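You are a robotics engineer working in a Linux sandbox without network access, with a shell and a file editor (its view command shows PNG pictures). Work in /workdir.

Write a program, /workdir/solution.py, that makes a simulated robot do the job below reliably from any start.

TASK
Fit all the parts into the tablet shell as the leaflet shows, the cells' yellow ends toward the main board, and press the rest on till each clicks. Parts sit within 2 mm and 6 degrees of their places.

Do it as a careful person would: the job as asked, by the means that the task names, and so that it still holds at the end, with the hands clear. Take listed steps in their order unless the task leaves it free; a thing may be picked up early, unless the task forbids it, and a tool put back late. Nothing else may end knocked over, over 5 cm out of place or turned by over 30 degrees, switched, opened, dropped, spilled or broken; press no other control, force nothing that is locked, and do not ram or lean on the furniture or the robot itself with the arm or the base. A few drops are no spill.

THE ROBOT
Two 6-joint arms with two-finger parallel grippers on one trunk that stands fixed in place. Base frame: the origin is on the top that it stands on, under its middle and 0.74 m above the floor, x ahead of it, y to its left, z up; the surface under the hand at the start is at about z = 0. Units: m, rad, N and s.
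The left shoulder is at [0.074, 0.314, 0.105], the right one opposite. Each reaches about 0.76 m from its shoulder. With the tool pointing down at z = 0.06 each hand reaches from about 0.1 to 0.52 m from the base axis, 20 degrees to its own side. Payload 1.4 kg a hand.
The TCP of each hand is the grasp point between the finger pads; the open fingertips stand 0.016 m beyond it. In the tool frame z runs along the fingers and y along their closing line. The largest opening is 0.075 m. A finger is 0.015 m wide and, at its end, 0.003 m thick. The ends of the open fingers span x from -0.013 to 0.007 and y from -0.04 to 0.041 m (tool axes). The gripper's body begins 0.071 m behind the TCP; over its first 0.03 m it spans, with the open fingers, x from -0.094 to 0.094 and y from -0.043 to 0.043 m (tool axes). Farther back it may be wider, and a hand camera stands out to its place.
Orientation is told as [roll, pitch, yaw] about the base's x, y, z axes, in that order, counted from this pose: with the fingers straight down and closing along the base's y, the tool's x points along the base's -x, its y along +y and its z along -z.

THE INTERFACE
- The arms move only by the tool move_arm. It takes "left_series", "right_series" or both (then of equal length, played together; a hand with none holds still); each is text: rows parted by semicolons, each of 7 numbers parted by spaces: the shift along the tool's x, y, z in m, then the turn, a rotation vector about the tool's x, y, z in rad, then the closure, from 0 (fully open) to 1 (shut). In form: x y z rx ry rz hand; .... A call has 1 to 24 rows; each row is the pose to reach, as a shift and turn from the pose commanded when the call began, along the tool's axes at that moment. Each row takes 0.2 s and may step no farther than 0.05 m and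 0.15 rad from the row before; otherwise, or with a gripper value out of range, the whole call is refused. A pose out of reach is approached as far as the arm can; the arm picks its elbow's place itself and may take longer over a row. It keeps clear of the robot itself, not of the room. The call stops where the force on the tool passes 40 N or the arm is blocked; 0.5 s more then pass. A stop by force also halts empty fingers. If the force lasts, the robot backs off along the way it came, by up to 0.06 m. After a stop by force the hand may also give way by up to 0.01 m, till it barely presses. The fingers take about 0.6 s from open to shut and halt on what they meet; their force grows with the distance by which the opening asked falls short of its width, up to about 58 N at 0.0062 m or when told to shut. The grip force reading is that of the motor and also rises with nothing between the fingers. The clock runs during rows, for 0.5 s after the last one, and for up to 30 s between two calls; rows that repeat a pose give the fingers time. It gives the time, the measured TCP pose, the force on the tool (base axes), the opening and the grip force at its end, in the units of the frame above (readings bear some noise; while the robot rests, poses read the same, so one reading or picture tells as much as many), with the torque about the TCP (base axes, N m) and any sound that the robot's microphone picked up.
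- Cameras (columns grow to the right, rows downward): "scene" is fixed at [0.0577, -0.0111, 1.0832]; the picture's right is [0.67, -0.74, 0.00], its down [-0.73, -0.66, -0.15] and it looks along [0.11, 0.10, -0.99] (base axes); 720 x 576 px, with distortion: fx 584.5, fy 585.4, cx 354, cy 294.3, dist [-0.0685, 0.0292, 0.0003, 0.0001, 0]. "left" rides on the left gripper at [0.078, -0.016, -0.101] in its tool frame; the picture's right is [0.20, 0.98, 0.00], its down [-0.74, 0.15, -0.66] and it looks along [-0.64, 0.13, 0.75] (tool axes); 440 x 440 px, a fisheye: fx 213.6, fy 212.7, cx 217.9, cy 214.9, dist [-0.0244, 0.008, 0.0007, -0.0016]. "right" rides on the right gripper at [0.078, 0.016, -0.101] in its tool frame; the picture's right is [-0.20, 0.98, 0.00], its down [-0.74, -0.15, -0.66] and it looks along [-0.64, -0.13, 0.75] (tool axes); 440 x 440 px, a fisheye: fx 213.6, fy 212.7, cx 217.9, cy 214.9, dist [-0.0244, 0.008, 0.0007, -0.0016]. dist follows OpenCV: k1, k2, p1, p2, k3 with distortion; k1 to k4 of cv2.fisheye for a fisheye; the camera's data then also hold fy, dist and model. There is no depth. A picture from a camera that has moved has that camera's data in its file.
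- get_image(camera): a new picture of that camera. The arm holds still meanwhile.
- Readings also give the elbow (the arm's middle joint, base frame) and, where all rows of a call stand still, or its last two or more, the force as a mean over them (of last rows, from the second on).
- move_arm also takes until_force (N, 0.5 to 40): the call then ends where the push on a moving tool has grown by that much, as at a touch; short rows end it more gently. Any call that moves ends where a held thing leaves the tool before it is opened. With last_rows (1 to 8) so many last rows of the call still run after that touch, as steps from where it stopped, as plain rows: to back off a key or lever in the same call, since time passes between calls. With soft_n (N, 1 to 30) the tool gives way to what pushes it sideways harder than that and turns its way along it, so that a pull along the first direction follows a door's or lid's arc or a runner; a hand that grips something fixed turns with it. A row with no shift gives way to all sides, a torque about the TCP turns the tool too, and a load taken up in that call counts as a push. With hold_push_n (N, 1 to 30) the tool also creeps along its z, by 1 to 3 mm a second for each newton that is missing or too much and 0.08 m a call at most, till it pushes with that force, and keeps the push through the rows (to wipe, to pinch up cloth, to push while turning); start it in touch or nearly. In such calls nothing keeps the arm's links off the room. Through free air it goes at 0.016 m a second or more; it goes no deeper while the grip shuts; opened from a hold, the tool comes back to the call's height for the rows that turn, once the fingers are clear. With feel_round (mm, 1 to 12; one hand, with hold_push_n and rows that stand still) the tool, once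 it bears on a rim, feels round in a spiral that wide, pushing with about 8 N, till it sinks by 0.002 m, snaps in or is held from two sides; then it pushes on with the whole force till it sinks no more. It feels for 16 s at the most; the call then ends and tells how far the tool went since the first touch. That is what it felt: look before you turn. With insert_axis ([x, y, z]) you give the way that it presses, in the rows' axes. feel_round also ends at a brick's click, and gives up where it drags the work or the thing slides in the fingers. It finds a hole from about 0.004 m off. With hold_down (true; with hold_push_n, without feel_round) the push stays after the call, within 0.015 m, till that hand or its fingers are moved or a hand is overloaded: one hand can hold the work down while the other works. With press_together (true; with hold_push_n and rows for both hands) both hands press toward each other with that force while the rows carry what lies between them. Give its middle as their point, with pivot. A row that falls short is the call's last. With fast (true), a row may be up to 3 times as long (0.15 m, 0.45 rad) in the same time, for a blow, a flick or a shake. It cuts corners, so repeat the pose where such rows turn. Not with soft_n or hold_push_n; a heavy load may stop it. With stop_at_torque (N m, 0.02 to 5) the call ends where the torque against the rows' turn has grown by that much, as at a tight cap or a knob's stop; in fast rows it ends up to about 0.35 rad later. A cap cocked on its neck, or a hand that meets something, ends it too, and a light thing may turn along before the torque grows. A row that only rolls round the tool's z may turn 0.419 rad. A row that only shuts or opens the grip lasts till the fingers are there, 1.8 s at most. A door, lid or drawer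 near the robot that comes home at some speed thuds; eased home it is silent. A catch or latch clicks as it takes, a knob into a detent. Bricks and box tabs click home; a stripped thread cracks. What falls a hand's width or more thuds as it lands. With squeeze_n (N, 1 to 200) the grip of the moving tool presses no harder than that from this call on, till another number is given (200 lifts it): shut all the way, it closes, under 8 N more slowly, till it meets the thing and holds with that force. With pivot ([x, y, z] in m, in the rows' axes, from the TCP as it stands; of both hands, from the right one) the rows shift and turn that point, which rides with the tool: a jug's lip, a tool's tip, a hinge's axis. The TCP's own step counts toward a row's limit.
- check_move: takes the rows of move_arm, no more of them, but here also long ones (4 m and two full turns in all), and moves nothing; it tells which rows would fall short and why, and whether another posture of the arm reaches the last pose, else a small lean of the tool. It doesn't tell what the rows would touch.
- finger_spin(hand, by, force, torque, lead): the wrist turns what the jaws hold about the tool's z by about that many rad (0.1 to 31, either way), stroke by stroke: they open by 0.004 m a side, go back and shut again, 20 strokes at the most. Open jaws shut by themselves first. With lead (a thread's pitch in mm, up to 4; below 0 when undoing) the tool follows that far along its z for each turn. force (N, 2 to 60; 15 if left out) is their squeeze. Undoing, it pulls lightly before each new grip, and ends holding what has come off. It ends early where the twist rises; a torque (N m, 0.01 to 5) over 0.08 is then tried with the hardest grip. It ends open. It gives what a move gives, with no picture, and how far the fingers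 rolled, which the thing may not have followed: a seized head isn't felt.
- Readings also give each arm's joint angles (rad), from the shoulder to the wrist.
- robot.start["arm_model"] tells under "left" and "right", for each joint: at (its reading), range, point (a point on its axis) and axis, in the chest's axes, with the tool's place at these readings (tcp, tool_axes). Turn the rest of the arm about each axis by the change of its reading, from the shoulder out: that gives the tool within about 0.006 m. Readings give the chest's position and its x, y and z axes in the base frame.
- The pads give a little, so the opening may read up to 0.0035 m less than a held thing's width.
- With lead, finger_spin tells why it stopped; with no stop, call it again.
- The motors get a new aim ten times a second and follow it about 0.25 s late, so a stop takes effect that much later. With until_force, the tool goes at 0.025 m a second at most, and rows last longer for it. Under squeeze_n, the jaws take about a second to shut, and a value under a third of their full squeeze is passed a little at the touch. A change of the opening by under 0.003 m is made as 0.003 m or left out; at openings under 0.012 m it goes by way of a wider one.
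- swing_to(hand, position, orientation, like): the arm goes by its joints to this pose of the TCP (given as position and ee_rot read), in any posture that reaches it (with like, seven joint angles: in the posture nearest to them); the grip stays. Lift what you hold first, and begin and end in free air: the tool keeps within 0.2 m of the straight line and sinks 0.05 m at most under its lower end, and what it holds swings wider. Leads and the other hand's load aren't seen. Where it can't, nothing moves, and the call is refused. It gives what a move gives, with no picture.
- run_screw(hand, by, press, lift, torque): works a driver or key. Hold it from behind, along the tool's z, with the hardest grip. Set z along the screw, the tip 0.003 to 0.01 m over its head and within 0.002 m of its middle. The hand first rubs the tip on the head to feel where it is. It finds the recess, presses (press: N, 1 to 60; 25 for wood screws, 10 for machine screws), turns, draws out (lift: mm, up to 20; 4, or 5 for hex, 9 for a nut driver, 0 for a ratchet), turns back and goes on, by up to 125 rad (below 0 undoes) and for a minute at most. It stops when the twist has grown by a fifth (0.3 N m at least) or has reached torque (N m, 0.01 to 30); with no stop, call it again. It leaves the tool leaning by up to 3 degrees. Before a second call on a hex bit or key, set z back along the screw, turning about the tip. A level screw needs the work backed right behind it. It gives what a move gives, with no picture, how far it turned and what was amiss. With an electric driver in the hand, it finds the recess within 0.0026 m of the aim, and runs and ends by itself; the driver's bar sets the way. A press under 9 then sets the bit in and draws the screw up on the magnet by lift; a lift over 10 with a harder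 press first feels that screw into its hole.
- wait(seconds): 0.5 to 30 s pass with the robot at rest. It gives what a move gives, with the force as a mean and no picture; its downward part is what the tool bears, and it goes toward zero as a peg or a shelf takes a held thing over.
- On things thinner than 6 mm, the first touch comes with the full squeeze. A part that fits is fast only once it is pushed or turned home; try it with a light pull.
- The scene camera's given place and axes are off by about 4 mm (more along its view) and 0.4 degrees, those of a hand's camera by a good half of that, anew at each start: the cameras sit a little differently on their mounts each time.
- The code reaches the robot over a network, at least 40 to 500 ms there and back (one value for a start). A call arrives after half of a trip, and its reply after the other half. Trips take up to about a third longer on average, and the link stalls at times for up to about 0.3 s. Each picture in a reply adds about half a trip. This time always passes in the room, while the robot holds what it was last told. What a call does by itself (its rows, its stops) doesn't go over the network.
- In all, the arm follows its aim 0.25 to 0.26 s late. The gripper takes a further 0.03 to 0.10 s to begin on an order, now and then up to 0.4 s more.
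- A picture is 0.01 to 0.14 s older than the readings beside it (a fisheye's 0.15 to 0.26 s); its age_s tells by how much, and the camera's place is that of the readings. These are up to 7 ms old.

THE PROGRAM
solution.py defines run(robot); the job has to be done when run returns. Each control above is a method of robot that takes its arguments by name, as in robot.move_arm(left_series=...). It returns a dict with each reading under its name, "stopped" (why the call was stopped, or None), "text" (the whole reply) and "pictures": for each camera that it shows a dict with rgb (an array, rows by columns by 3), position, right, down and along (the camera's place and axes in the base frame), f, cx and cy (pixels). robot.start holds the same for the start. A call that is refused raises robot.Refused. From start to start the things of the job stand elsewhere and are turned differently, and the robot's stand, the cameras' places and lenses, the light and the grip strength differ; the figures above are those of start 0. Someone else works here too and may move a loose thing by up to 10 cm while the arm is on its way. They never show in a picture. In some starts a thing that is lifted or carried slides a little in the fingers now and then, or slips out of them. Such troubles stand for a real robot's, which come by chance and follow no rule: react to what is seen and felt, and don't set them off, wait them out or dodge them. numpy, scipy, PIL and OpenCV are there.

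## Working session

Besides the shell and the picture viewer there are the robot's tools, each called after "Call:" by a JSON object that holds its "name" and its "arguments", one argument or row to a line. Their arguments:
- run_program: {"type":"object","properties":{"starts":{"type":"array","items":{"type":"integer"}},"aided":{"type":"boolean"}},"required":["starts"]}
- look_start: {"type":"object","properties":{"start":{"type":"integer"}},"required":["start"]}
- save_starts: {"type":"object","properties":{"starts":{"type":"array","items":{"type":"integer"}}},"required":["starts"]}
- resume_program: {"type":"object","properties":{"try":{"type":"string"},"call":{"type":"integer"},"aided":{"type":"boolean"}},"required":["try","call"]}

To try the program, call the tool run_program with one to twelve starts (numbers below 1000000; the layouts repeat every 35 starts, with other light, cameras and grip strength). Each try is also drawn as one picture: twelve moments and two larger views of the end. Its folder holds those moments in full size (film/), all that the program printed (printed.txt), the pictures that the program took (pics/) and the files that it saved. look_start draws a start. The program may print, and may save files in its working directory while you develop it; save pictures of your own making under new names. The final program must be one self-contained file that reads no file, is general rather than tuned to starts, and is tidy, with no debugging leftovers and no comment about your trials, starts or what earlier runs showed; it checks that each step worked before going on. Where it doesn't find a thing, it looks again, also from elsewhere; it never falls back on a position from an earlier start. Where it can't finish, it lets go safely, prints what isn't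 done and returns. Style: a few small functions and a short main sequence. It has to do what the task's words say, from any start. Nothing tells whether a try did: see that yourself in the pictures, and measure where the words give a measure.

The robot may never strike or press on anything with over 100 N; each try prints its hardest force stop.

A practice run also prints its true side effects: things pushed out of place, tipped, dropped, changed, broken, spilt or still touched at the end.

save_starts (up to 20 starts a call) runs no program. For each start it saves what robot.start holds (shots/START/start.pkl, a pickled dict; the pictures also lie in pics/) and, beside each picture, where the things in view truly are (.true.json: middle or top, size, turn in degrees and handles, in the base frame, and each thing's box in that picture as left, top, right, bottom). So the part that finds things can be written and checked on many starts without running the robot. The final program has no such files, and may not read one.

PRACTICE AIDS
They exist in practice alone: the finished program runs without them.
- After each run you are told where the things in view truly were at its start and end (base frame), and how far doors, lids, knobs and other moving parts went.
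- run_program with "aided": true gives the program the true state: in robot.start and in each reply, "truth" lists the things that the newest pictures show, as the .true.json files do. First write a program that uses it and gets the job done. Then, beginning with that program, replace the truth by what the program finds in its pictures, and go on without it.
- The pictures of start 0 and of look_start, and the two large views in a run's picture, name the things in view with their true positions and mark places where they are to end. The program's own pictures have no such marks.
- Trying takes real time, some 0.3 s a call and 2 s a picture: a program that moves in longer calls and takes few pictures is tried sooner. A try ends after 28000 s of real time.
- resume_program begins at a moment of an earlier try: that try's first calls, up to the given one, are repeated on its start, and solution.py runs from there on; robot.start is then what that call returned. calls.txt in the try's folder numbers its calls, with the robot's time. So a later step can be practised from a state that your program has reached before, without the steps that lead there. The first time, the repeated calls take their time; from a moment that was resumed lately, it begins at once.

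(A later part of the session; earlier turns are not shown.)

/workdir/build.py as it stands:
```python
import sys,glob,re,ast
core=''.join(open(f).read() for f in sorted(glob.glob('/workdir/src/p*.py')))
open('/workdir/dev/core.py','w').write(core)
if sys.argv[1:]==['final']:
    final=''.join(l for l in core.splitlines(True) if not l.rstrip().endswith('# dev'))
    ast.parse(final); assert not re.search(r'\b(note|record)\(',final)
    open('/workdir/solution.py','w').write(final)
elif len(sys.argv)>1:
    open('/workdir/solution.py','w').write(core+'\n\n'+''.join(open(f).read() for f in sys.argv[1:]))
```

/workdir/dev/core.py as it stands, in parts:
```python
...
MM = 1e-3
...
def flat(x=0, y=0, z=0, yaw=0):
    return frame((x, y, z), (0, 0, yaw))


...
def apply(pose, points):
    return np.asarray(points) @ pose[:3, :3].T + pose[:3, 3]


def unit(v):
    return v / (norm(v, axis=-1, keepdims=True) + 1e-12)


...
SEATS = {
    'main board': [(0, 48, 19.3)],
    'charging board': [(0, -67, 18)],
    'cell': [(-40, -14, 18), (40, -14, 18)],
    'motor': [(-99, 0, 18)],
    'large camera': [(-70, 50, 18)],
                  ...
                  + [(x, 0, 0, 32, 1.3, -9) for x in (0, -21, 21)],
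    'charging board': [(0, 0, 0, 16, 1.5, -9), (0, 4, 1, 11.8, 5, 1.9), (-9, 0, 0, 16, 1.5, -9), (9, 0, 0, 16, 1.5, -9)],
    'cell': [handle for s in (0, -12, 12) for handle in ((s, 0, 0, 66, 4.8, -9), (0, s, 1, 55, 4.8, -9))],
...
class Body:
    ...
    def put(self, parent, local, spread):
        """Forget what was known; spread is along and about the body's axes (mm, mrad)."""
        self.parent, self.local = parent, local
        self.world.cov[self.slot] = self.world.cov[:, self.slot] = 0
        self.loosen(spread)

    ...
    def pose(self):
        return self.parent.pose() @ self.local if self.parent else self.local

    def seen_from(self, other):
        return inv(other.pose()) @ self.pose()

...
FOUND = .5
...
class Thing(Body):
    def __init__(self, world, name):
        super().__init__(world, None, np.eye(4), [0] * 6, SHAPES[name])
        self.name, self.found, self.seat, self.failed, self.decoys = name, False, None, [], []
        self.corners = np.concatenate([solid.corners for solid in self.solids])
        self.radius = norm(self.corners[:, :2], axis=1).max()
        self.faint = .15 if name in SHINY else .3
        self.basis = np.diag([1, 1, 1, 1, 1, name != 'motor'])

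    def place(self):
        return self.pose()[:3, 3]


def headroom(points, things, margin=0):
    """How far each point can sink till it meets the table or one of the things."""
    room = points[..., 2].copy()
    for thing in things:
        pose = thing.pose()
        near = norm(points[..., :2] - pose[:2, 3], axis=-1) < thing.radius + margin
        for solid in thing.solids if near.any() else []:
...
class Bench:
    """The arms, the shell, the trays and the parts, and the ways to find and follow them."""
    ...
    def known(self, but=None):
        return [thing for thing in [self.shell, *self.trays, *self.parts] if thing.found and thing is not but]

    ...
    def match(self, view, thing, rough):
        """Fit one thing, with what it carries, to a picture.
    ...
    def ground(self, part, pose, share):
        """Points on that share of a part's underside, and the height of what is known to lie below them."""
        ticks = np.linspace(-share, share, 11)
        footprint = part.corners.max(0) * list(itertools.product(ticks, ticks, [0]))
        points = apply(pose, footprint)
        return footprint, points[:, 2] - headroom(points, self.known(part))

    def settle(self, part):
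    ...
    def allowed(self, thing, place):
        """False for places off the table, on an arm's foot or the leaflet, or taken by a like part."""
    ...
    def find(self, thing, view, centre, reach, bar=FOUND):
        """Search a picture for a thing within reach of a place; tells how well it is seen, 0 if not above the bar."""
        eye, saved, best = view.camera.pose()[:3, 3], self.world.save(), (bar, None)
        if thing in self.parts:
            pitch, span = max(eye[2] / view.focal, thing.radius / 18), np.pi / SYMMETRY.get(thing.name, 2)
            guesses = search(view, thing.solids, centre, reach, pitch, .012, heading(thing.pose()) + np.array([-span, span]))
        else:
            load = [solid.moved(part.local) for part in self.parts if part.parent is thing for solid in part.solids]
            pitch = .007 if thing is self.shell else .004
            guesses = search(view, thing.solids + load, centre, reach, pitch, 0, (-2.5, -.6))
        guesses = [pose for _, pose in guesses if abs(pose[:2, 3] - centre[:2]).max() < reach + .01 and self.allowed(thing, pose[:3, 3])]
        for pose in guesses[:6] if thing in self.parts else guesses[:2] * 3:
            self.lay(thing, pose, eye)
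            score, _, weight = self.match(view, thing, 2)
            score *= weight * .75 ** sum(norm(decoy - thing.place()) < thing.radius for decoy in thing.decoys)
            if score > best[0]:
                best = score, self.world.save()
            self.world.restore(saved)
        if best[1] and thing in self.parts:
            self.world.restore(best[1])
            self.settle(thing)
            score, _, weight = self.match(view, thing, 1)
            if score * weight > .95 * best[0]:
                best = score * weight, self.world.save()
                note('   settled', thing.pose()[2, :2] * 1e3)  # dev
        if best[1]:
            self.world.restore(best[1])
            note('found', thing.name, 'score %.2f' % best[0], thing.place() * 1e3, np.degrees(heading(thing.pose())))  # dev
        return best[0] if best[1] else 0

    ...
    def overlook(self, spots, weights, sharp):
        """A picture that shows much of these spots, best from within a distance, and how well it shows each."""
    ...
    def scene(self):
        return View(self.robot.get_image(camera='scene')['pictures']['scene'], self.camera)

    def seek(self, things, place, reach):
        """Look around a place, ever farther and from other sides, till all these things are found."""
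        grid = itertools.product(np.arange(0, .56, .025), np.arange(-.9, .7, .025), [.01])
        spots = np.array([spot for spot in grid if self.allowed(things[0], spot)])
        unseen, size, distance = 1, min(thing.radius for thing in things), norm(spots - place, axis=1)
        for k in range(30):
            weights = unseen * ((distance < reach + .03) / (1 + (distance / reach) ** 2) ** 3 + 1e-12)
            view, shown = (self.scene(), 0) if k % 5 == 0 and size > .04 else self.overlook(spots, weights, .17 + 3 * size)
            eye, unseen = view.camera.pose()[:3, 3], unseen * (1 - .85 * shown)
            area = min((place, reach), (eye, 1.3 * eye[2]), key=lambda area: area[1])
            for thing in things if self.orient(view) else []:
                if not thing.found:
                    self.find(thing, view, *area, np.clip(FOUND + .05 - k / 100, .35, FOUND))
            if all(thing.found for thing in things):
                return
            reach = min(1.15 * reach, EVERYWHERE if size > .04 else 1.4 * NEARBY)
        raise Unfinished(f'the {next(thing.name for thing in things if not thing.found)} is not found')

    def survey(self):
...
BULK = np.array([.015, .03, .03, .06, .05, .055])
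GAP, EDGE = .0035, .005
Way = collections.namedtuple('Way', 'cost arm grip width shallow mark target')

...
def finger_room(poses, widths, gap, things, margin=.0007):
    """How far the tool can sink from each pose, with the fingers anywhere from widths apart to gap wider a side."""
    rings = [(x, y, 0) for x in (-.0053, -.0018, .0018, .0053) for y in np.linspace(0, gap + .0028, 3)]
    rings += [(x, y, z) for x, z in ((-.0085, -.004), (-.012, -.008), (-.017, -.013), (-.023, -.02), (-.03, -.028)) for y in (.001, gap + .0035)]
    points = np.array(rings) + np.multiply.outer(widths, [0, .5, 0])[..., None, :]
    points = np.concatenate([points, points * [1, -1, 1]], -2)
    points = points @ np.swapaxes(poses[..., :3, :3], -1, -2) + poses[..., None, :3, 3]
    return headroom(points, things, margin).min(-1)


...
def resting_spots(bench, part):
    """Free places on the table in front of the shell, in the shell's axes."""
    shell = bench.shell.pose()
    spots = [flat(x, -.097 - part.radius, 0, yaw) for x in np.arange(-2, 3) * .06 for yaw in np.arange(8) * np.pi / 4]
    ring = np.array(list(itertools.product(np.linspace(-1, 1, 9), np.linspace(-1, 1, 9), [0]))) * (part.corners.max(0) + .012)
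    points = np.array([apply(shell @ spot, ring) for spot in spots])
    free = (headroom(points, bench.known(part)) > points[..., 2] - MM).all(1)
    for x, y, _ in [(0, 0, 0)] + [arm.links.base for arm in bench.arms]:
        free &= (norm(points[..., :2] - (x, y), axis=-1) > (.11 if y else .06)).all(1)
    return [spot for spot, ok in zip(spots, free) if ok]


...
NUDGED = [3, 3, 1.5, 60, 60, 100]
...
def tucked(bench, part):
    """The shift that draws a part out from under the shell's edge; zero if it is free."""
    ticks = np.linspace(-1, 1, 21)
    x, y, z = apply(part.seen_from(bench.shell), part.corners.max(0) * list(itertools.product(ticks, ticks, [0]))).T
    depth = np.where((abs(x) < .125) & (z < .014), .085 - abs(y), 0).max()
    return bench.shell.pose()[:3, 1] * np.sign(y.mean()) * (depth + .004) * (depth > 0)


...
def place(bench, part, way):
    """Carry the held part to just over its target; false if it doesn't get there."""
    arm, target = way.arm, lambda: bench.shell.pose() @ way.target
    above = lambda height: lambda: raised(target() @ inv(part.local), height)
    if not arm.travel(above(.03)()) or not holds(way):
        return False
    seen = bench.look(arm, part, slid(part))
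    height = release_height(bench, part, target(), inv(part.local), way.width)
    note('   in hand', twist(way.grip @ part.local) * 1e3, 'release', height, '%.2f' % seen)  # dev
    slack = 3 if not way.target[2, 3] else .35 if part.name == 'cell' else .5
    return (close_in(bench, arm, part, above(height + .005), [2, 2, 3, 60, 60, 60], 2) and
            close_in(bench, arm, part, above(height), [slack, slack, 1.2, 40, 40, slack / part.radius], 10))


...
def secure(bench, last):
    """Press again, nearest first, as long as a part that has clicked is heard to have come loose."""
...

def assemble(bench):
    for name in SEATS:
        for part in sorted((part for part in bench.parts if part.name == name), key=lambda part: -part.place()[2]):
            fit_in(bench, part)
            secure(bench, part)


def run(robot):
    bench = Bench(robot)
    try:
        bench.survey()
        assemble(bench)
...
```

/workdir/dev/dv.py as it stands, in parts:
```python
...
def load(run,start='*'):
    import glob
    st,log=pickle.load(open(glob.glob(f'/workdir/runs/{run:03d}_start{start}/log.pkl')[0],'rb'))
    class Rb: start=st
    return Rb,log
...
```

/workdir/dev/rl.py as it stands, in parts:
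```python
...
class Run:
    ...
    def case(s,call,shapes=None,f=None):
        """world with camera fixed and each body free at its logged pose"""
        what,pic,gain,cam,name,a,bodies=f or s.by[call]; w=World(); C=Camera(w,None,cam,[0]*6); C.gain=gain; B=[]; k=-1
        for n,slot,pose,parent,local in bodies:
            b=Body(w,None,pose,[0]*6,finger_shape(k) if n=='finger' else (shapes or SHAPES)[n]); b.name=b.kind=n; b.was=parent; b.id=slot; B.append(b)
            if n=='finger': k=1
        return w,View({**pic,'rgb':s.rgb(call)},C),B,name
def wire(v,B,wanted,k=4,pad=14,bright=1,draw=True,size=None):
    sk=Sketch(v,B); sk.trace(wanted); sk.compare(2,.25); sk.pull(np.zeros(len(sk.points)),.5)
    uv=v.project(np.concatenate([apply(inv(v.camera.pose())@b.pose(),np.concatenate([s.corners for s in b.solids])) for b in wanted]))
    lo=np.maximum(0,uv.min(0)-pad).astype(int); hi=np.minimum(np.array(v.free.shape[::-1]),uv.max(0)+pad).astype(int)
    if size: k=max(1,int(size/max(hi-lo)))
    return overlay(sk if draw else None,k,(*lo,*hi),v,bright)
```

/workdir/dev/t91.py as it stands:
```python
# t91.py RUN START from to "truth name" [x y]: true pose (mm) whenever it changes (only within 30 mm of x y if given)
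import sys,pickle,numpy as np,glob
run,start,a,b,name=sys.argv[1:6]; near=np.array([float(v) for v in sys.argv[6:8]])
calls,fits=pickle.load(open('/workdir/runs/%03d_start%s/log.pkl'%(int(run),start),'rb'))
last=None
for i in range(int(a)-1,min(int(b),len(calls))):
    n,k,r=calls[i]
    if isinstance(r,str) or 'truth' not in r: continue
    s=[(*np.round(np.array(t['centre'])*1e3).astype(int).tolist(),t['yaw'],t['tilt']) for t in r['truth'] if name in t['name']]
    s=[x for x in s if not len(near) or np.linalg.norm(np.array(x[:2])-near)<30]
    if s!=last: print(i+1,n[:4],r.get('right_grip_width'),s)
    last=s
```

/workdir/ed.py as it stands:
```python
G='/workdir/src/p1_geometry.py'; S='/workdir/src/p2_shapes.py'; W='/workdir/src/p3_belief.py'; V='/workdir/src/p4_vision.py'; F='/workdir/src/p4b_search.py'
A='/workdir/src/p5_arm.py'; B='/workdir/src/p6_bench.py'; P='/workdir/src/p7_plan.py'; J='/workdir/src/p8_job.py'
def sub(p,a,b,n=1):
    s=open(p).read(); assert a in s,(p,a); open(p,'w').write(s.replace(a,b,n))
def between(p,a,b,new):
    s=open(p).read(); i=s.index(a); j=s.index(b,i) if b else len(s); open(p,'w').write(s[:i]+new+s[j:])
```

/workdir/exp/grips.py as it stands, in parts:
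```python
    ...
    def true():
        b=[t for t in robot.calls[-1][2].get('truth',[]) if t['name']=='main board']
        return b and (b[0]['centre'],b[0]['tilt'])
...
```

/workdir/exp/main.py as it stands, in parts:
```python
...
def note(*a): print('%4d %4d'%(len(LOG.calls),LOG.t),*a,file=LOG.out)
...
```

View /workdir/v/a.png

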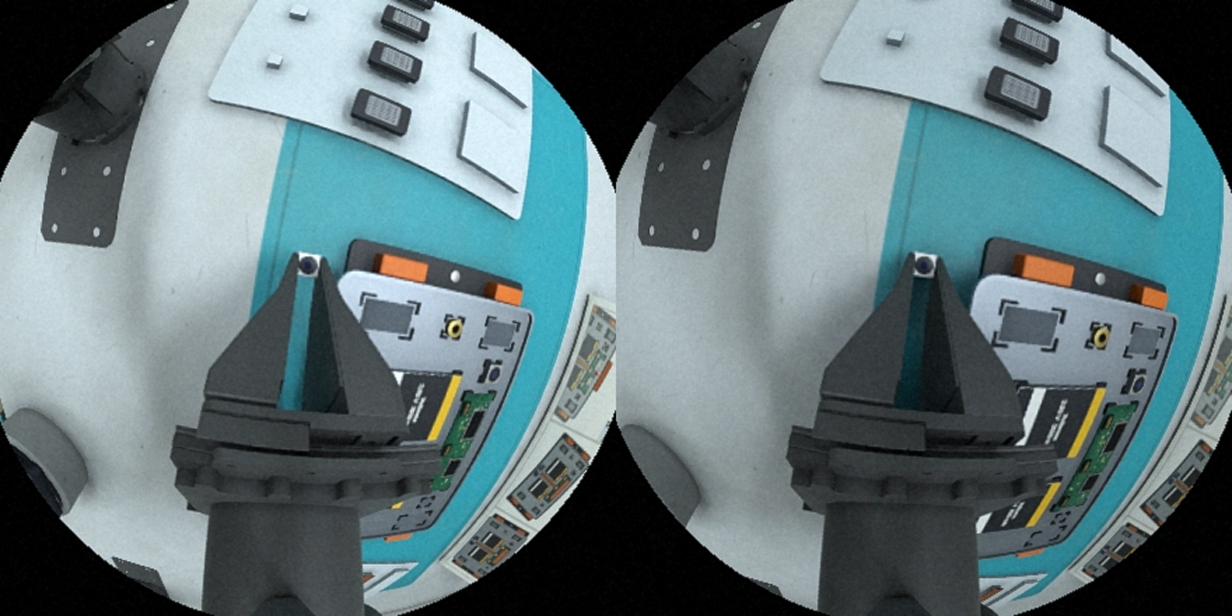

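```bash
cd /workdir && python3 - <<'E'
from ed import *
sub(P,"""    rings += [(x, y, z) for x, z in ((-.0085, -.004), (-.012, -.008), (-.017, -.013), (-.023, -.02), (-.03, -.028)) for y in (.001, gap + .0035)]
""","""    rings += [(x, y, z) for x, thickness, z in KNUCKLE for y in (.001, gap + thickness)]
""")
sub(P,"GAP, EDGE = .0035, .005\n","""KNUCKLE = MM * np.array([(-8.5, 3.5, -4), (-12, 3.5, -8), (-17, 4, -13), (-21, 6, -18), (-25, 7, -23), (-30, 8, -28), (-36, 14, -36), (-42, 20, -45)])
GAP, EDGE = .0035, .005
""")
sub(P,"flat(x, -.097 - part.radius, 0, yaw)","flat(x, -.097 - max(part.radius, .03), 0, yaw)")
sub(J,"[slack, slack, 1.2, 40, 40, slack / part.radius]","[slack, slack, max(1.2, slack), 40, 40, slack / part.radius]")
sub(B,"self.name, self.found, self.seat, self.failed, self.decoys = name, False, None, [], []","self.name, self.found, self.seat = name, False, None\n        self.failed, self.decoys, self.leads = [], [], []")
sub(B,"""            score, _, weight = self.match(view, thing, 2)
            score *= weight""","""            score, _, weight = self.match(view, thing, 2)
            if score > FOUND and weight > .2:
                thing.leads.append(thing.place())
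            score *= weight""")
sub(B,'''        """Look around a place, ever farther and from other sides, till all these things are found."""''','''        """Look around a place, ever farther and from other sides, till all these things are found.

        A good match that was too much hidden to count is followed up from close by."""''')
sub(B,"""        for k in range(30):
            weights = unseen * ((distance < reach + .03) / (1 + (distance / reach) ** 2) ** 3 + 1e-12)
            view, shown = (self.scene(), 0) if k % 5 == 0 and size > .04 else self.overlook(spots, weights, .17 + 3 * size)
""","""        followed = []
        for thing in things:
            thing.leads.clear()
        for k in range(35):
            weights = unseen * ((distance < reach + .03) / (1 + (distance / reach) ** 2) ** 3 + 1e-12)
            leads = [lead for thing in things if not thing.found for lead in thing.leads
                     if self.allowed(thing, lead) and all(norm(lead - other) > .015 for other in followed)]
            if leads and k % 3:
                followed.append(leads[-1])
                note('   lead', leads[-1] * 1e3)  # dev
                view, shown = self.overlook(np.array(leads[-1:]), np.ones(1), .17)[0], 0
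            else:
                view, shown = (self.scene(), 0) if k % 6 == 0 and size > .04 else self.overlook(spots, weights, .17 + 3 * size)
""")
E
cat src/p3_belief.py | sed -n 1,50p; cd dev; python3 - <<'E'
from rl import *
R=Run(39,326)
import re
L=[l for l in open(R.dir+'/log.txt') if not l.startswith('            .')]
print(''.join(l[:140].rstrip()+'\n' for l in L[:40]))
E
```

```text
# ---------------------------------------------------------------- belief

class World:
    """One Kalman filter over the poses of all bodies, each told relative to its parent."""

    def __init__(self):
        self.bodies, self.cov = [], np.zeros((0, 0))

    def jacobian(self, body, reference=None):
        """How the state moves a body, in its own axes, relative to another."""
        matrix, back = np.zeros((6, len(self.cov))), inv(body.pose())
        for sign, end in ((1, body), (-1, reference)):
            for link in end.chain() if end else []:
                matrix[:, link.slot] += sign * adjoint(back @ link.pose()) @ link.basis
        return matrix

    def shift(self, change):
        for body in self.bodies:
            if change[body.slot].any():
                body.nudge(change[body.slot])

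    def tie(self, body, reference, pose, spread):
        """Take in that a body has this pose relative to another; false if that is not believable."""
        slopes, miss = self.jacobian(body, reference), twist(inv(body.seen_from(reference)) @ pose)
        weight = inv(slopes @ self.cov @ slopes.T + np.diag(np.square(spread)) * MM ** 2)
        if miss @ weight @ miss > 40:
            return False
        gain = self.cov @ slopes.T @ weight
        self.shift(gain @ miss)
        self.cov = self.cov - gain @ slopes @ self.cov
        return True

    def save(self):
        return self.cov.copy(), [dict(vars(body)) for body in self.bodies]

    def restore(self, saved):
        self.cov = saved[0].copy()
        for body, fields in zip(self.bodies, saved[1]):
            vars(body).update(fields)


class Body:
    basis = np.eye(6)

    def __init__(self, world, parent, local, spread, solids=()):
        self.world, self.solids = world, solids
        self.slot = slice(len(world.cov), len(world.cov) + 6)
        world.cov = np.pad(world.cov, (0, 6))
   5    2 found shell score 0.91 [ 324.42 -210.33    0.08] -89.7535601453383
   6    2 scene [ 324.78 -210.12    0.08] -89.76090504594218
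   7    2 found left tray score 0.95 [240.88  78.29  -0.18] -101.22399985241921
   7    2 found right tray score 0.74 [ 268.29 -467.88   -0.07] -93.2905405798654
   7    2    settled [ 11.09 192.73]
   7    2 found cell score 0.88 [378.4   76.77   5.92] 71.73287399696729
   7    2    settled [12.97 14.5 ]
   7    2 found cell score 0.69 [429.38 174.52   0.09] -93.4189414553792
  21   44    settled [ 107.34 -139.7 ]
  21   44 found main board score 0.70 [ 153.4  -446.56    7.71] 47.301188800847754
  21   44 PART main board 0
  21   44   plan 2.5 right lean 0.00 (6, 2, np.False_) False [ 0.  48.  19.3]
  29   56    miss [-0.06 -1.13  0.53 -0.34  2.17  6.8 ] 0.90
  31   58    miss [ 0.17 -0.42  0.49  0.61  3.41  3.37] 0.88
  32   61    closed 0.0315 [ 0.12 -0.22 -0.83  1.06  0.44  1.72] plan z -2.9 [ 0.7 -0.3  1. ]
  33   61    clasp [-0.35  0.05  1.17 -0.81  0.26  0.13]
  37   74    in hand [-0.37  0.04  1.13  0.41 -0.93  0.1 ] release 0.003934007218529065 0.72
  39   76    miss [-0.51 -0.19  0.01  6.    0.34  4.37] 0.70
  41   78    miss [-0.04 -0.99  0.44 -0.21  1.52  1.21] 0.68
  43   80    miss [-0.31  1.14  0.54  2.5  -1.1   0.66] 0.71
  45   82    miss [-0.28  0.97  0.59  2.75 -1.74 -0.05] 0.71
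  47   84    miss [-1.31 -0.2   0.37 -0.06  6.84  3.71] 0.72
  49   86    miss [-0.45  0.02  0.46  3.89  1.62 -5.71] 0.68
  49   86    drop [-0.44  0.03  4.4   3.89  1.62 -5.71]
  52   90    lies [-0.6  -0.01  1.01 -6.33 -8.61 -7.86]
  57   95    laid [ -0.54   0.04   1.02  -4.77 -10.45  -9.27]
  61   98    laid [ -0.36  -0.06   1.32  -8.75 -12.23  -8.82]
  63  101    miss [-0.81  1.79 -0.5  -2.56 -1.15 -1.64] 0.58
  65  103    miss [-0.25 -0.17  0.64 -1.27  5.75 -2.85] 0.61
  67  107    press (-44, 4) 13 [-0.8  1.1 11.2] []
  68  109    press (-44, 4) 22 [-1.9  0.7 21. ] []
  69  111    press (-44, 4) 30 [-4.9  0.1 27.1] []
  70  114    press (-44, 4) 30 [-5.9 -0.8 31.2] []
  75  117    centre [-0.01 -0.03  0.  ] right (6, 2, np.False_) False
  80  124    miss [-1.28 -0.78 -0.77 -0.53 -2.26 -2.81] 0.76
  82  125    miss [ 0.6  -0.69 -0.38  4.27  1.99 -0.23] 0.73
  84  127    miss [-0.09 -0.18  0.36  0.6  -1.42  0.06] 0.70
  85  130    squeezed 31.7 -0.17934594708224338 [-0.01  0.05  1.06 -4.64  0.39  2.46]
  89  133    centred [  0.01   0.17   1.28 -15.69 -12.31 -10.67]
  93  137    laid [ -0.07   0.22   1.29 -13.3  -12.91 -12.15]
```

```bash
cd /workdir/dev && python3 t91.py 039 326 1 75 "charging board" | head -12; python3 t91.py 039 326 1 75 "main board" | head -12; python3 - <<'E'
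from rl import *
R=Run(39,326)
ims=[]
for c in (25,29,37,52):
    while R.calls[c-1][0]!='get_image': c+=1
    f=[f for f in R.fits if f[1].get('call')==c and f[0]=='match'][0]
    w,v,B,name=R.case(c,f=f)
    b=[b for b in B if b.name=='main board'][0]
    ims.append(wire(v,B,[b],pad=45,size=620,draw=False))
H=max(i.shape[0] for i in ims); W=max(i.shape[1] for i in ims)
ims=[np.pad(i,((0,H-i.shape[0]),(0,W-i.shape[1]),(0,0))) for i in ims]
cv2.imwrite('/workdir/v/a.png',np.vstack([np.hstack(ims[:2]),np.hstack(ims[2:])]))
E
```

```text
1 swin 0.075 [(179, -416, 15, 87.0, 10)]
32 move 0.0315 [(179, -417, 16, 87.0, 9)]
34 move 0.0315 [(179, -417, 51, 87.0, 9)]
35 move 0.0315 [(197, -364, 64, -154.0, 5)]
36 move 0.0315 [(358, -258, 53, -49.0, 1)]
38 move 0.0315 [(356, -257, 30, -49.0, 1)]
40 move 0.0315 [(356, -258, 27, -49.0, 1)]
41 get_ None [(355, -258, 26, -49.0, 1)]
42 move 0.0315 [(357, -258, 26, -49.0, 1)]
46 move 0.0315 [(356, -256, 25, -48.0, 1)]
48 move 0.0315 [(356, -257, 26, -49.0, 1)]
50 move 0.0445 [(356, -257, 23, -49.0, 1)]
1 swin 0.075 [(141, -447, 9, 47.0, 10)]
34 move 0.0315 [(141, -448, 45, 47.0, 10)]
35 move 0.0315 [(242, -383, 65, 165.0, 5)]
36 move 0.0315 [(365, -210, 53, -90.0, 1)]
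38 move 0.0315 [(363, -210, 30, -90.0, 0)]
40 move 0.0315 [(362, -210, 26, -90.0, 0)]
41 get_ None [(362, -210, 25, -90.0, 0)]
42 move 0.0315 [(364, -210, 26, -90.0, 0)]
46 move 0.0315 [(363, -209, 25, -90.0, 0)]
48 move 0.0315 [(363, -210, 25, -90.0, 0)]
50 move 0.0445 [(363, -210, 23, -90.0, 1)]
66 move 0.0 [(363, -210, 22, -90.0, 1)]
```

View /workdir/v/a.png

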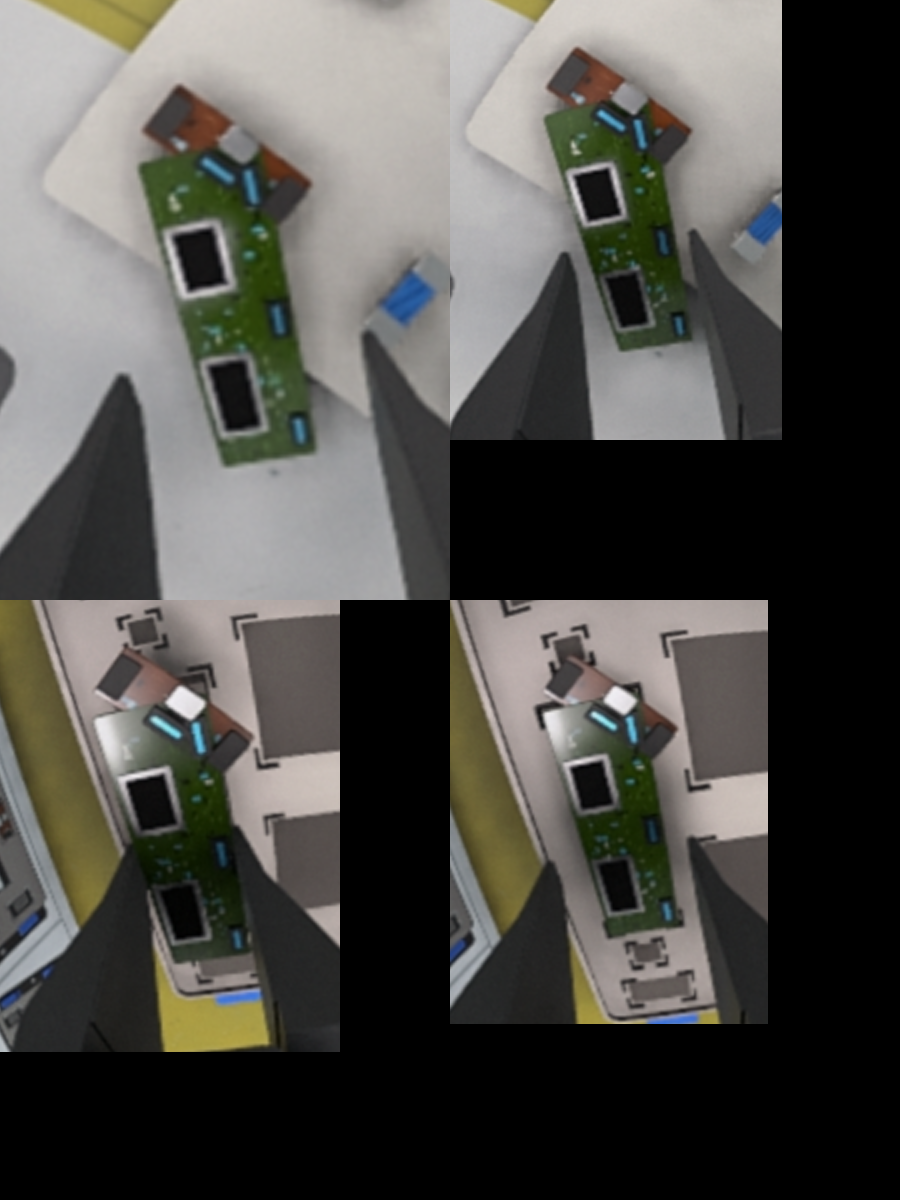

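```bash
cd /workdir && python3 - <<'E'
import json,glob,numpy as np
for s in range(35):
    T={}
    for f in glob.glob(f'shots/{s}/pics/*.true.json'):
        d=json.load(open(f)); d=d if isinstance(d,list) else d.get('things',d)
        for t in d: T[t['name']]=t
    if 'main board' in T and 'charging board' in T:
        a,b=T['main board'],T['charging board']; k=[k for k in ('centre','middle') if k in a][0]
        d=np.linalg.norm(np.subtract(a[k],b[k])[:2])
        if d<.1: print(s,round(d,3),a[k],a['yaw'],a.get('tilt'),b[k],b['yaw'],b.get('tilt'))
    else: print(s,'?',[n for n in ('main board','charging board') if n not in T])
E
sed -n 50,77p src/p3_belief.py
```

```text
1 0.089 [0.17, -0.222, 0.002] -104.0 0 [0.259, -0.224, 0.014] 92.0 0
11 0.049 [0.141, -0.447, 0.009] 47.0 10 [0.179, -0.416, 0.015] 87.0 10
12 0.076 [0.144, -0.168, 0.005] 32.0 4 [0.204, -0.121, 0.014] 87.0 0
21 0.083 [0.302, -0.389, 0.015] -75.0 1 [0.238, -0.336, 0.014] 65.0 0
22 0.086 [0.151, -0.117, 0.004] 178.0 3 [0.235, -0.134, 0.014] 90.0 0
23 0.032 [0.163, -0.128, 0.007] 83.0 0 [0.192, -0.115, 0.014] 92.0 0
24 0.098 [0.134, -0.028, 0.002] 50.0 0 [0.187, -0.11, 0.014] 84.0 0
30 0.074 [0.145, -0.061, 0.005] -168.0 11 [0.206, -0.103, 0.014] 86.0 0
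31 0.082 [0.302, -0.382, 0.013] -93.0 10 [0.228, -0.346, 0.014] 116.0 0
        world.cov = np.pad(world.cov, (0, 6))
        world.bodies.append(self)
        self.put(parent, local, spread)

    def put(self, parent, local, spread):
        """Forget what was known; spread is along and about the body's axes (mm, mrad)."""
        self.parent, self.local = parent, local
        self.world.cov[self.slot] = self.world.cov[:, self.slot] = 0
        self.loosen(spread)

    def loosen(self, spread):
        self.world.cov[self.slot, self.slot] += np.diag(np.square(spread)) * MM ** 2

    def nudge(self, step):
        self.local = self.local @ untwist(step)

    def pose(self):
        return self.parent.pose() @ self.local if self.parent else self.local

    def seen_from(self, other):
        return inv(other.pose()) @ self.pose()

    def chain(self):
        return (self.parent.chain() if self.parent else []) + [self]


class Camera(Body):
    gain = None
```

```bash
cd /workdir && python3 - <<'E'
from ed import *
sub(S,"""    'charging board': [(0, 0, 0, 16, 1.5, -9), (0, 4, 1, 11.8, 5, 1.9), (-9, 0, 0, 16, 1.5, -9), (9, 0, 0, 16, 1.5, -9)],""",
"""    'charging board': [(0, 4, 1, 11.8, 5, 1.9)] + [(x, 0, 0, 16, 1.5, -9) for x in (0, -9, 9, -18, 18)],""")
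sub(B,"""    def place(self):
        return self.pose()[:3, 3]
""","""    def place(self):
        return self.pose()[:3, 3]

    def underside(self, share=1, count=11):
        ticks = np.linspace(-share, share, count)
        return self.corners.max(0) * list(itertools.product(ticks, ticks, [0]))

    def covers(self, other):
        return (abs(apply(self.seen_from(other), self.underside())) < other.corners.max(0))[:, :2].all(1).any()
""")
sub(B,"""        ticks = np.linspace(-share, share, 11)
        footprint = part.corners.max(0) * list(itertools.product(ticks, ticks, [0]))
        points = apply(pose, footprint)
        return footprint, points[:, 2] - headroom(points, self.known(part))
""","""        footprint = part.underside(share)
        points = apply(pose, footprint)
        return footprint, points[:, 2] - headroom(points, [thing for thing in self.known(part) if thing.parent is not part])
""")
sub(J,'''    """The shift that draws a part out from under the shell's edge; zero if it is free."""
    ticks = np.linspace(-1, 1, 21)
    x, y, z = apply(part.seen_from(bench.shell), part.corners.max(0) * list(itertools.product(ticks, ticks, [0]))).T
''','''    """The shift that draws a part out from under the shell's edge, or off a fitted part that it is hooked to; zero if it is free."""
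    for other in bench.parts:
        if part.name == 'main board' and other.seat is not None and part.covers(other):
            return .025 * unit((part.place() - other.place()) * (1, 1, 0))
    x, y, z = apply(part.seen_from(bench.shell), part.underside(1, 21)).T
''')
sub(J,"""def assemble(bench):
    for name in SEATS:
        for part in sorted((part for part in bench.parts if part.name == name), key=lambda part: -part.place()[2]):
            fit_in(bench, part)
            secure(bench, part)
""","""def assemble(bench):
    parts = sorted(bench.parts, key=lambda part: (list(SEATS).index(part.name), -part.place()[2]))
    main, charging = parts[:2]
    if main.covers(charging):
        # The boards may be hooked together: the lower one is then latched first, and holds while the other is drawn off.
        main.put(charging, main.seen_from(charging), NUDGED)
        parts[:2] = charging, main
    for part in parts:
        fit_in(bench, part)
        secure(bench, part)
""")
E
cat > exp/two.py <<'E'
def job(robot):
    global SEATS
    bench=Bench(robot); bench.survey()
    bench.parts_all=bench.parts
    global fit_in
    old=fit_in
    def limited(bench,part):
        if part.name=='cell': raise SystemError('enough')
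        old(bench,part)
    fit_in=limited
    assemble(bench)
E
python3 build.py exp/main.py exp/two.py; grep -n "marks)\[:, 0\] < 2" src/p7_plan.py
```

```text
138:        plain = poses[(np.array(marks)[:, 0] < 2) & (poses[:, 2, 2] < -.99)]
```

Call:
{"name": "run_program", "arguments": {
  "starts": [326,361,396],
  "aided": true
}}

```text
start 326: the program ran to its end; ended at 1711 s after 1135 calls; force stops 1, the hardest at 40 N; side effects: none; picture: runs/040_start326/film.png
truly, at the start (base frame, m): battery cell middle [0.418, 0.173, 0.002], turned -93.0 degrees; battery cell middle [0.367, 0.075, 0.009], turned 71.0 degrees; main board middle [0.141, -0.447, 0.009], turned 47.0 degrees; short ribbon middle [0.176, -0.482, 0.013], turned -93.0 degrees; short ribbon middle [0.173, -0.526, 0.013], turned -93.0 degrees; speaker box middle [0.23, 0.144, 0.015], turned -101.0 degrees; speaker box middle [0.221, 0.101, 0.015], turned -101.0 degrees; speaker box middle [0.212, 0.058, 0.015], turned -101.0 degrees; speaker box middle [0.203, 0.015, 0.015], turned -101.0 degrees; large camera middle [0.148, 0.093, 0.015], turned -101.0 degrees; small camera middle [0.138, 0.044, 0.015], turned -101.0 degrees; vibration motor middle [0.158, 0.142, 0.014], turned -101.0 degrees; charging board middle [0.179, -0.416, 0.015], turned 87.0 degrees; long ribbon middle [0.308, -0.538, 0.013], turned -93.0 degrees; long shield can middle [0.244, -0.474, 0.013], turned -93.0 degrees; short shield can middle [0.248, -0.414, 0.013], turned -93.0 degrees
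truly, at the end (base frame, m): battery cell middle [0.418, 0.173, 0.002], turned -93.0 degrees; battery cell middle [0.367, 0.075, 0.009], turned 71.0 degrees; main board middle [0.294, -0.203, 0.021], turned -162.0 degrees; short ribbon middle [0.185, -0.474, 0.01], turned -113.0 degrees; short ribbon middle [0.173, -0.527, 0.013], turned -93.0 degrees; speaker box middle [0.23, 0.144, 0.015], turned -101.0 degrees; speaker box middle [0.221, 0.101, 0.015], turned -101.0 degrees; speaker box middle [0.212, 0.058, 0.015], turned -101.0 degrees; speaker box middle [0.203, 0.015, 0.015], turned -101.0 degrees; large camera middle [0.148, 0.093, 0.015], turned -101.0 degrees; small camera middle [0.138, 0.044, 0.015], turned -101.0 degrees; vibration motor middle [0.158, 0.142, 0.014], turned -101.0 degrees; charging board middle [0.248, -0.21, 0.023], turned -89.0 degrees; long ribbon middle [0.308, -0.539, 0.013], turned -93.0 degrees; long shield can middle [0.244, -0.474, 0.013], turned -93.0 degrees; short shield can middle [0.248, -0.414, 0.013], turned -93.0 degrees

start 361: the program ran to its end; ended at 310 s after 164 calls; force stops 0; side effects: none; picture: runs/040_start361/film.png
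truly, at the start (base frame, m): battery cell middle [0.418, 0.173, 0.002], turned -93.0 degrees; battery cell middle [0.367, 0.075, 0.009], turned 71.0 degrees; main board middle [0.141, -0.447, 0.009], turned 47.0 degrees; short ribbon middle [0.176, -0.482, 0.013], turned -93.0 degrees; short ribbon middle [0.173, -0.526, 0.013], turned -93.0 degrees; speaker box middle [0.23, 0.144, 0.015], turned -101.0 degrees; speaker box middle [0.221, 0.101, 0.015], turned -101.0 degrees; speaker box middle [0.212, 0.058, 0.015], turned -101.0 degrees; speaker box middle [0.203, 0.015, 0.015], turned -101.0 degrees; large camera middle [0.148, 0.093, 0.015], turned -101.0 degrees; small camera middle [0.138, 0.044, 0.015], turned -101.0 degrees; vibration motor middle [0.158, 0.142, 0.014], turned -101.0 degrees; charging board middle [0.179, -0.416, 0.015], turned 87.0 degrees; long ribbon middle [0.308, -0.538, 0.013], turned -93.0 degrees; long shield can middle [0.244, -0.474, 0.013], turned -93.0 degrees; short shield can middle [0.248, -0.414, 0.013], turned -93.0 degrees
truly, at the end (base frame, m): battery cell middle [0.418, 0.173, 0.002], turned -93.0 degrees; battery cell middle [0.367, 0.075, 0.009], turned 71.0 degrees; short ribbon middle [0.17, -0.543, 0.006], turned 55.0 degrees; speaker box middle [0.23, 0.144, 0.015], turned -101.0 degrees; speaker box middle [0.221, 0.101, 0.015], turned -101.0 degrees; speaker box middle [0.212, 0.058, 0.015], turned -101.0 degrees; speaker box middle [0.203, 0.015, 0.015], turned -101.0 degrees; large camera middle [0.148, 0.093, 0.015], turned -101.0 degrees; small camera middle [0.138, 0.044, 0.015], turned -101.0 degrees; vibration motor middle [0.158, 0.142, 0.014], turned -101.0 degrees; long ribbon middle [0.301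, -0.544, 0.011], turned -92.0 degrees; long shield can middle [0.25, -0.476, 0.01], turned -93.0 degrees; short shield can middle [0.269, -0.401, 0.006], turned 69.0 degrees; copper heat spreader middle [0.292, -0.444, 0.013], turned -90.0 degrees; parts board middle [0.231, 0.076, 0.006], turned -101.0 degrees; leaflet middle [0.541, -0.097, 0.133], turned -95.0 degrees

start 396: the program ran to its end; ended at 578 s after 279 calls; force stops 0; side effects: none; picture: runs/040_start396/film.png
truly, at the start (base frame, m): battery cell middle [0.418, 0.173, 0.002], turned -93.0 degrees; battery cell middle [0.367, 0.075, 0.009], turned 71.0 degrees; main board middle [0.141, -0.447, 0.009], turned 47.0 degrees; short ribbon middle [0.176, -0.482, 0.013], turned -93.0 degrees; short ribbon middle [0.173, -0.526, 0.013], turned -93.0 degrees; speaker box middle [0.23, 0.144, 0.015], turned -101.0 degrees; speaker box middle [0.221, 0.101, 0.015], turned -101.0 degrees; speaker box middle [0.212, 0.058, 0.015], turned -101.0 degrees; speaker box middle [0.203, 0.015, 0.015], turned -101.0 degrees; large camera middle [0.148, 0.093, 0.015], turned -101.0 degrees; small camera middle [0.138, 0.044, 0.015], turned -101.0 degrees; vibration motor middle [0.158, 0.142, 0.014], turned -101.0 degrees; charging board middle [0.179, -0.416, 0.015], turned 87.0 degrees; long ribbon middle [0.308, -0.538, 0.013], turned -93.0 degrees; long shield can middle [0.244, -0.474, 0.013], turned -93.0 degrees; short shield can middle [0.248, -0.414, 0.013], turned -93.0 degrees
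truly, at the end (base frame, m): battery cell middle [0.418, 0.173, 0.002], turned -93.0 degrees; battery cell middle [0.367, 0.075, 0.009], turned 71.0 degrees; main board middle [0.148, -0.451, 0.009], turned 72.0 degrees; short ribbon middle [0.165, -0.485, 0.015], turned -102.0 degrees; short ribbon middle [0.172, -0.527, 0.013], turned -93.0 degrees; speaker box middle [0.23, 0.144, 0.015], turned -101.0 degrees; speaker box middle [0.221, 0.101, 0.015], turned -101.0 degrees; speaker box middle [0.212, 0.058, 0.015], turned -101.0 degrees; speaker box middle [0.203, 0.015, 0.015], turned -101.0 degrees; large camera middle [0.148, 0.093, 0.015], turned -101.0 degrees; small camera middle [0.138, 0.044, 0.015], turned -101.0 degrees; vibration motor middle [0.158, 0.142, 0.014], turned -101.0 degrees; charging board middle [0.167, -0.408, 0.013], turned 118.0 degrees; long ribbon middle [0.307, -0.538, 0.013], turned -93.0 degrees; long shield can middle [0.243, -0.474, 0.013], turned -93.0 degrees; short shield can middle [0.245, -0.414, 0.013], turned -91.0 degrees
```

```bash
cd /workdir && for s in 326 361 396; do echo == $s; grep -v "^            \." runs/040_start$s/log.txt | grep -v " miss " | awk '/PART/{f=1} f' | cut -c1-150 | head -19; python3 dev/t91.py 040 $s 1 70 "charging board" | head -7;  python3 dev/t91.py 040 $s 1 70 "main board" | head -7; done
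```

```text
== 326
  15   36 PART charging board 0
  15   36   plan 11.6 right lean -0.29 (5, 2, np.False_) True [  0. -67.  18.]
  27   61    closed 0.0139 [ 2.03  0.01 -2.09 -8.36 -5.86  5.59] plan z 0.4 [ 0.7  2.5 13.4]
  28   61    clasp [-2.37 -0.3   1.96 21.51 21.66  7.25]
  29   64    ! move_arm ['stopped in row 3 (right hand): the held thing left the tool; the commanded pose is now the measured one']
  31   66    lies [ 207.2   -69.84   -5.42  -48.76  -27.8  3076.58]
  31   66 PART charging board 1
  31   66   plan 6.8 right lean -0.10 (5, 2, np.False_) True [  0. -67.  18.]
  35   69    shifted [   7.06   10.38   -1.86 -132.52   69.76  399.55]
  35   69    shifted [   6.97   10.36   -1.86 -136.24   67.21  398.98]
  35   69   plan 8.1 right lean 0.10 (0, 0, np.False_) True [  0. -67.  18.]
  36   69    ! check_move ["right hand would fall short: row 4, 5, 6, 7, 8 (row 4: the arm would meet the robot's body; short by 0.007 m and 0.0 rad; 
  36   69   plan 8.9 right lean 0.20 (5, 2, np.True_) True [  0. -67.  18.]
  50   95    closed 0.0134 [  5.18   0.5   -2.77  -0.77 -20.5   -2.43] plan z 0.9 [-0.7 -0.7  9.9]
  51   95    clasp [-6.34 -0.11  2.01 11.45 39.28  4.35]
  54  100    lies [  194.76   -78.75    -6.32   126.15   186.58 -2628.57]
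  54  100 PART charging board 2
  54  100   plan 9.0 right lean 0.20 (0, 0, np.True_) True [  0. -67.  18.]
  58  106   plan 8.5 right lean 0.20 (0, 0, np.True_) True [  0. -67.  18.]
1 swin 0.075 [(179, -416, 15, 87.0, 10)]
26 move 0.0241 [(176, -414, 22, 81.0, 35)]
27 move 0.0139 [(179, -412, 23, 91.0, 35)]
28 get_ None [(179, -412, 23, 92.0, 35)]
29 move 0.0 [(169, -405, 13, 126.0, 14)]
30 swin 0.0 [(168, -405, 13, 126.0, 14)]
49 move 0.0239 [(168, -405, 13, 126.0, 16)]
1 swin 0.075 [(141, -447, 9, 47.0, 10)]
26 move 0.0241 [(139, -445, 14, 47.0, 35)]
27 move 0.0139 [(146, -445, 15, 50.0, 36)]
29 move 0.0 [(153, -450, 10, 77.0, 14)]
49 move 0.0239 [(153, -449, 11, 77.0, 16)]
50 move 0.0134 [(150, -448, 12, 72.0, 17)]
51 get_ None [(149, -448, 12, 71.0, 17)]
== 361
  21   46 PART charging board 0
  21   46   plan 8.8 right lean -0.30 (5, 2, np.False_) True [  0. -67.  18.]
  33   67    closed 0.0135 [ 0.26  1.27 -1.78 -5.93 -1.16 -4.02] plan z 1.5 [-1.9  2.9 10.1]
  34   67    clasp [-1.36 -0.1   0.89 11.36  4.14  8.18]
  37   71    lies [ 207.3   -71.06   -5.45  -25.5   -30.17 3080.13]
  37   71 PART charging board 1
  37   71   plan 6.9 right lean -0.10 (5, 2, np.False_) True [  0. -67.  18.]
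  49   90    closed 0.0168 [  0.67  -0.83  -7.77 -15.96  -2.47  -5.13] plan z 0.3 [ 0.   1.4 12.4]
  50   90    clasp [-1.82 -0.14  7.22 21.46  4.55  1.32]
  54  102    drop False
  91  163    ! check_move ["right hand would fall short: row 3, 6, 7 (row 3: the arm would meet the robot's body; short by 0.006 m and 0.017 rad; anot
  92  163    ! check_move ["right hand would fall short: row 3, 4, 5, 6, 7 (row 3: the arm would meet the robot's body; short by 0.02 m and 0.052 rad;
 164  309 Traceback (most recent call last):
  File "solution.py", line 1812, in run
    try: job(LOG)
         ~~~^^^^^
  File "solution.py", line 1825, in job
    assemble(bench)
    ~~~~~~~~^^^^^^^
1 swin 0.075 [(179, -416, 15, 87.0, 10)]
32 move 0.0237 [(177, -415, 20, 84.0, 25)]
33 move 0.0135 [(177, -414, 22, 87.0, 34)]
34 get_ None [(177, -414, 22, 87.0, 35)]
35 move 0.0129 [(177, -416, 57, 84.0, 38)]
37 move 0.0129 [(176, -415, 52, 85.0, 38)]
40 move 0.036 [(176, -414, 15, 96.0, 9)]
1 swin 0.075 [(141, -447, 9, 47.0, 10)]
32 move 0.0237 [(140, -446, 13, 47.0, 26)]
33 move 0.0135 [(141, -445, 15, 47.0, 34)]
34 get_ None [(141, -445, 15, 47.0, 35)]
35 move 0.0129 [(141, -445, 46, 45.0, 38)]
36 swin 0.0129 [(141, -445, 46, 44.0, 38)]
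37 move 0.0129 [(140, -445, 42, 45.0, 38)]
== 396
  15   38 PART charging board 0
  15   38   plan 14.5 right lean -0.39 (5, 2, np.False_) True [  0. -67.  18.]
  27   64    closed 0.0133 [-0.03 -0.11 -1.81  2.08 -1.2   1.03] plan z 1.1 [ 1.7  3.3 11.1]
  28   64    clasp [-0.51 -0.29  1.37 -4.49 -1.73  0.35]
  29   66    ! move_arm ['stopped in row 3 (right hand): the held thing left the tool; the commanded pose is now the measured one']
  31   69    lies [ 207.65  -69.15   -5.92  -11.34  -65.59 3076.92]
  31   69 PART charging board 1
  31   69   plan 8.9 right lean -0.20 (5, 2, np.False_) True [  0. -67.  18.]
  35   72    shifted [  4.91   7.41  -1.6  -58.19  65.9  182.51]
  35   72   plan 8.6 right lean 0.10 (0, 0, np.False_) True [  0. -67.  18.]
  36   72    ! check_move ["right hand would fall short: row 4, 5, 6, 7, 8 (row 4: the arm would meet the robot's body; short by 0.004 m and 0.0 rad; 
  36   72   plan 9.6 right lean 0.20 (0, 0, np.True_) True [  0. -67.  18.]
  37   72    ! check_move ["right hand would fall short: row 5, 6, 7, 8, 9 (row 5: the arm would meet the robot's body; short by 0.012 m and 0.0 rad; 
  37   72   plan 10.7 right lean -0.10 (0, 2, np.False_) True [-120. -127.    0.]
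  38   72    ! check_move ["right hand would fall short: row 3, 4, 5, 6, 7, 8, 9, 10, 11 (row 3: the arm would meet the robot's body; short by 0.005 m
  38   72   plan 11.0 right lean 0.30 (0, 0, np.True_) True [  0. -67.  18.]
  39   72    ! check_move ["right hand would fall short: row 5, 6, 7, 8, 9 (row 5: the arm would meet the robot's body; short by 0.022 m and 0.0 rad; 
  39   72   plan 12.0 right lean -0.20 (0, 2, np.False_) True [-120. -127.    0.]
  40   72    ! check_move ["right hand would fall short: row 3, 4, 5, 6, 7, 8, 9, 10, 11, 12 (row 3: the arm would meet the robot's body; short by 0.0
1 swin 0.0749 [(179, -416, 15, 87.0, 10)]
26 move 0.0241 [(176, -414, 20, 84.0, 27)]
27 move 0.0133 [(179, -413, 23, 89.0, 35)]
28 get_ None [(179, -413, 23, 90.0, 35)]
29 move 0.0007 [(167, -408, 13, 118.0, 14)]
1 swin 0.0749 [(141, -447, 9, 47.0, 10)]
26 move 0.0241 [(139, -445, 13, 48.0, 27)]
27 move 0.0133 [(146, -446, 15, 50.0, 35)]
29 move 0.0007 [(148, -451, 9, 72.0, 14)]
```

```bash
cd /workdir && python3 ls.py 040 326 | cut -c1-700; python3 dev/t91.py 040 326 70 1135 "charging board" | awk 'NR%6==0' | head -30
```

```text
326 | 15:chbo R11 c !left | 31:chbo R6 R8 !chk R8 c | 54:chbo R9 chk*4 R10 cds !forcepppppppppppp | 155:chbo R4 cdpppppppppppp | 228:chbo R3 cd | 260:chbo R3 cdsppppspppppppppppp | 379:chbo R4 c | 395:chbo R3 c | 411:chbo R4 R5 cds~spppppppp | 519:chbo R5 cdppppspppppppppppp | 637:chbo R5 cdspppppppppppp | 739:chbo R4 cds~pppppppppppp | 831:chbo R5 cpppppppppppp | 890:chbo R4 cds~pppppppppppp | 984:chbo R4 cdsppppppppspppppppppppp END1135
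83 move 0.0134 [(254, -210, 49, -89.0, 14)]
104 move 0.0145 [(248, -210, 22, -87.0, 1)]
131 move 0.0 [(248, -210, 23, -89.0, 8)]
153 move 0.0 [(248, -211, 24, -91.0, 4)]
173 move 0.0109 [(250, -209, 47, -89.0, 4)]
195 move 0.0 [(248, -211, 24, -90.0, 4)]
240 move 0.0199 [(248, -210, 23, -92.0, 7)]
250 move 0.0111 [(247, -210, 48, -90.0, 8)]
272 move 0.0193 [(250, -210, 24, -89.0, 5)]
282 move 0.0111 [(250, -210, 58, -92.0, 12)]
300 move 0.021 [(248, -210, 23, -91.0, 6)]
333 move 0.0212 [(248, -210, 23, -93.0, 7)]
359 move 0.0 [(248, -210, 23, -93.0, 8)]
391 move 0.0147 [(248, -210, 23, -92.0, 7)]
429 move 0.0237 [(244, -212, 26, -92.0, 1)]
440 move 0.0151 [(249, -210, 52, -88.0, 10)]
457 move 0.0221 [(248, -208, 24, -89.0, 8)]
497 move 0.0 [(248, -210, 22, -90.0, 7)]
531 move 0.0151 [(247, -209, 24, -91.0, 1)]
541 move 0.0151 [(248, -210, 48, -88.0, 4)]
568 move 0.0221 [(248, -210, 24, -88.0, 4)]
590 get_ None [(248, -210, 23, -92.0, 7)]
600 move 0.0 [(248, -210, 22, -91.0, 8)]
631 move 0.0 [(248, -210, 23, -91.0, 7)]
654 swin 0.0153 [(248, -212, 40, -90.0, 3)]
660 get_ None [(248, -208, 49, -91.0, 2)]
678 move 0.0204 [(248, -209, 23, -91.0, 5)]
689 move 0.0214 [(248, -210, 23, -94.0, 4)]
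721 move 0.0 [(248, -210, 23, -92.0, 9)]
749 move 0.0239 [(248, -210, 24, -91.0, 4)]
```

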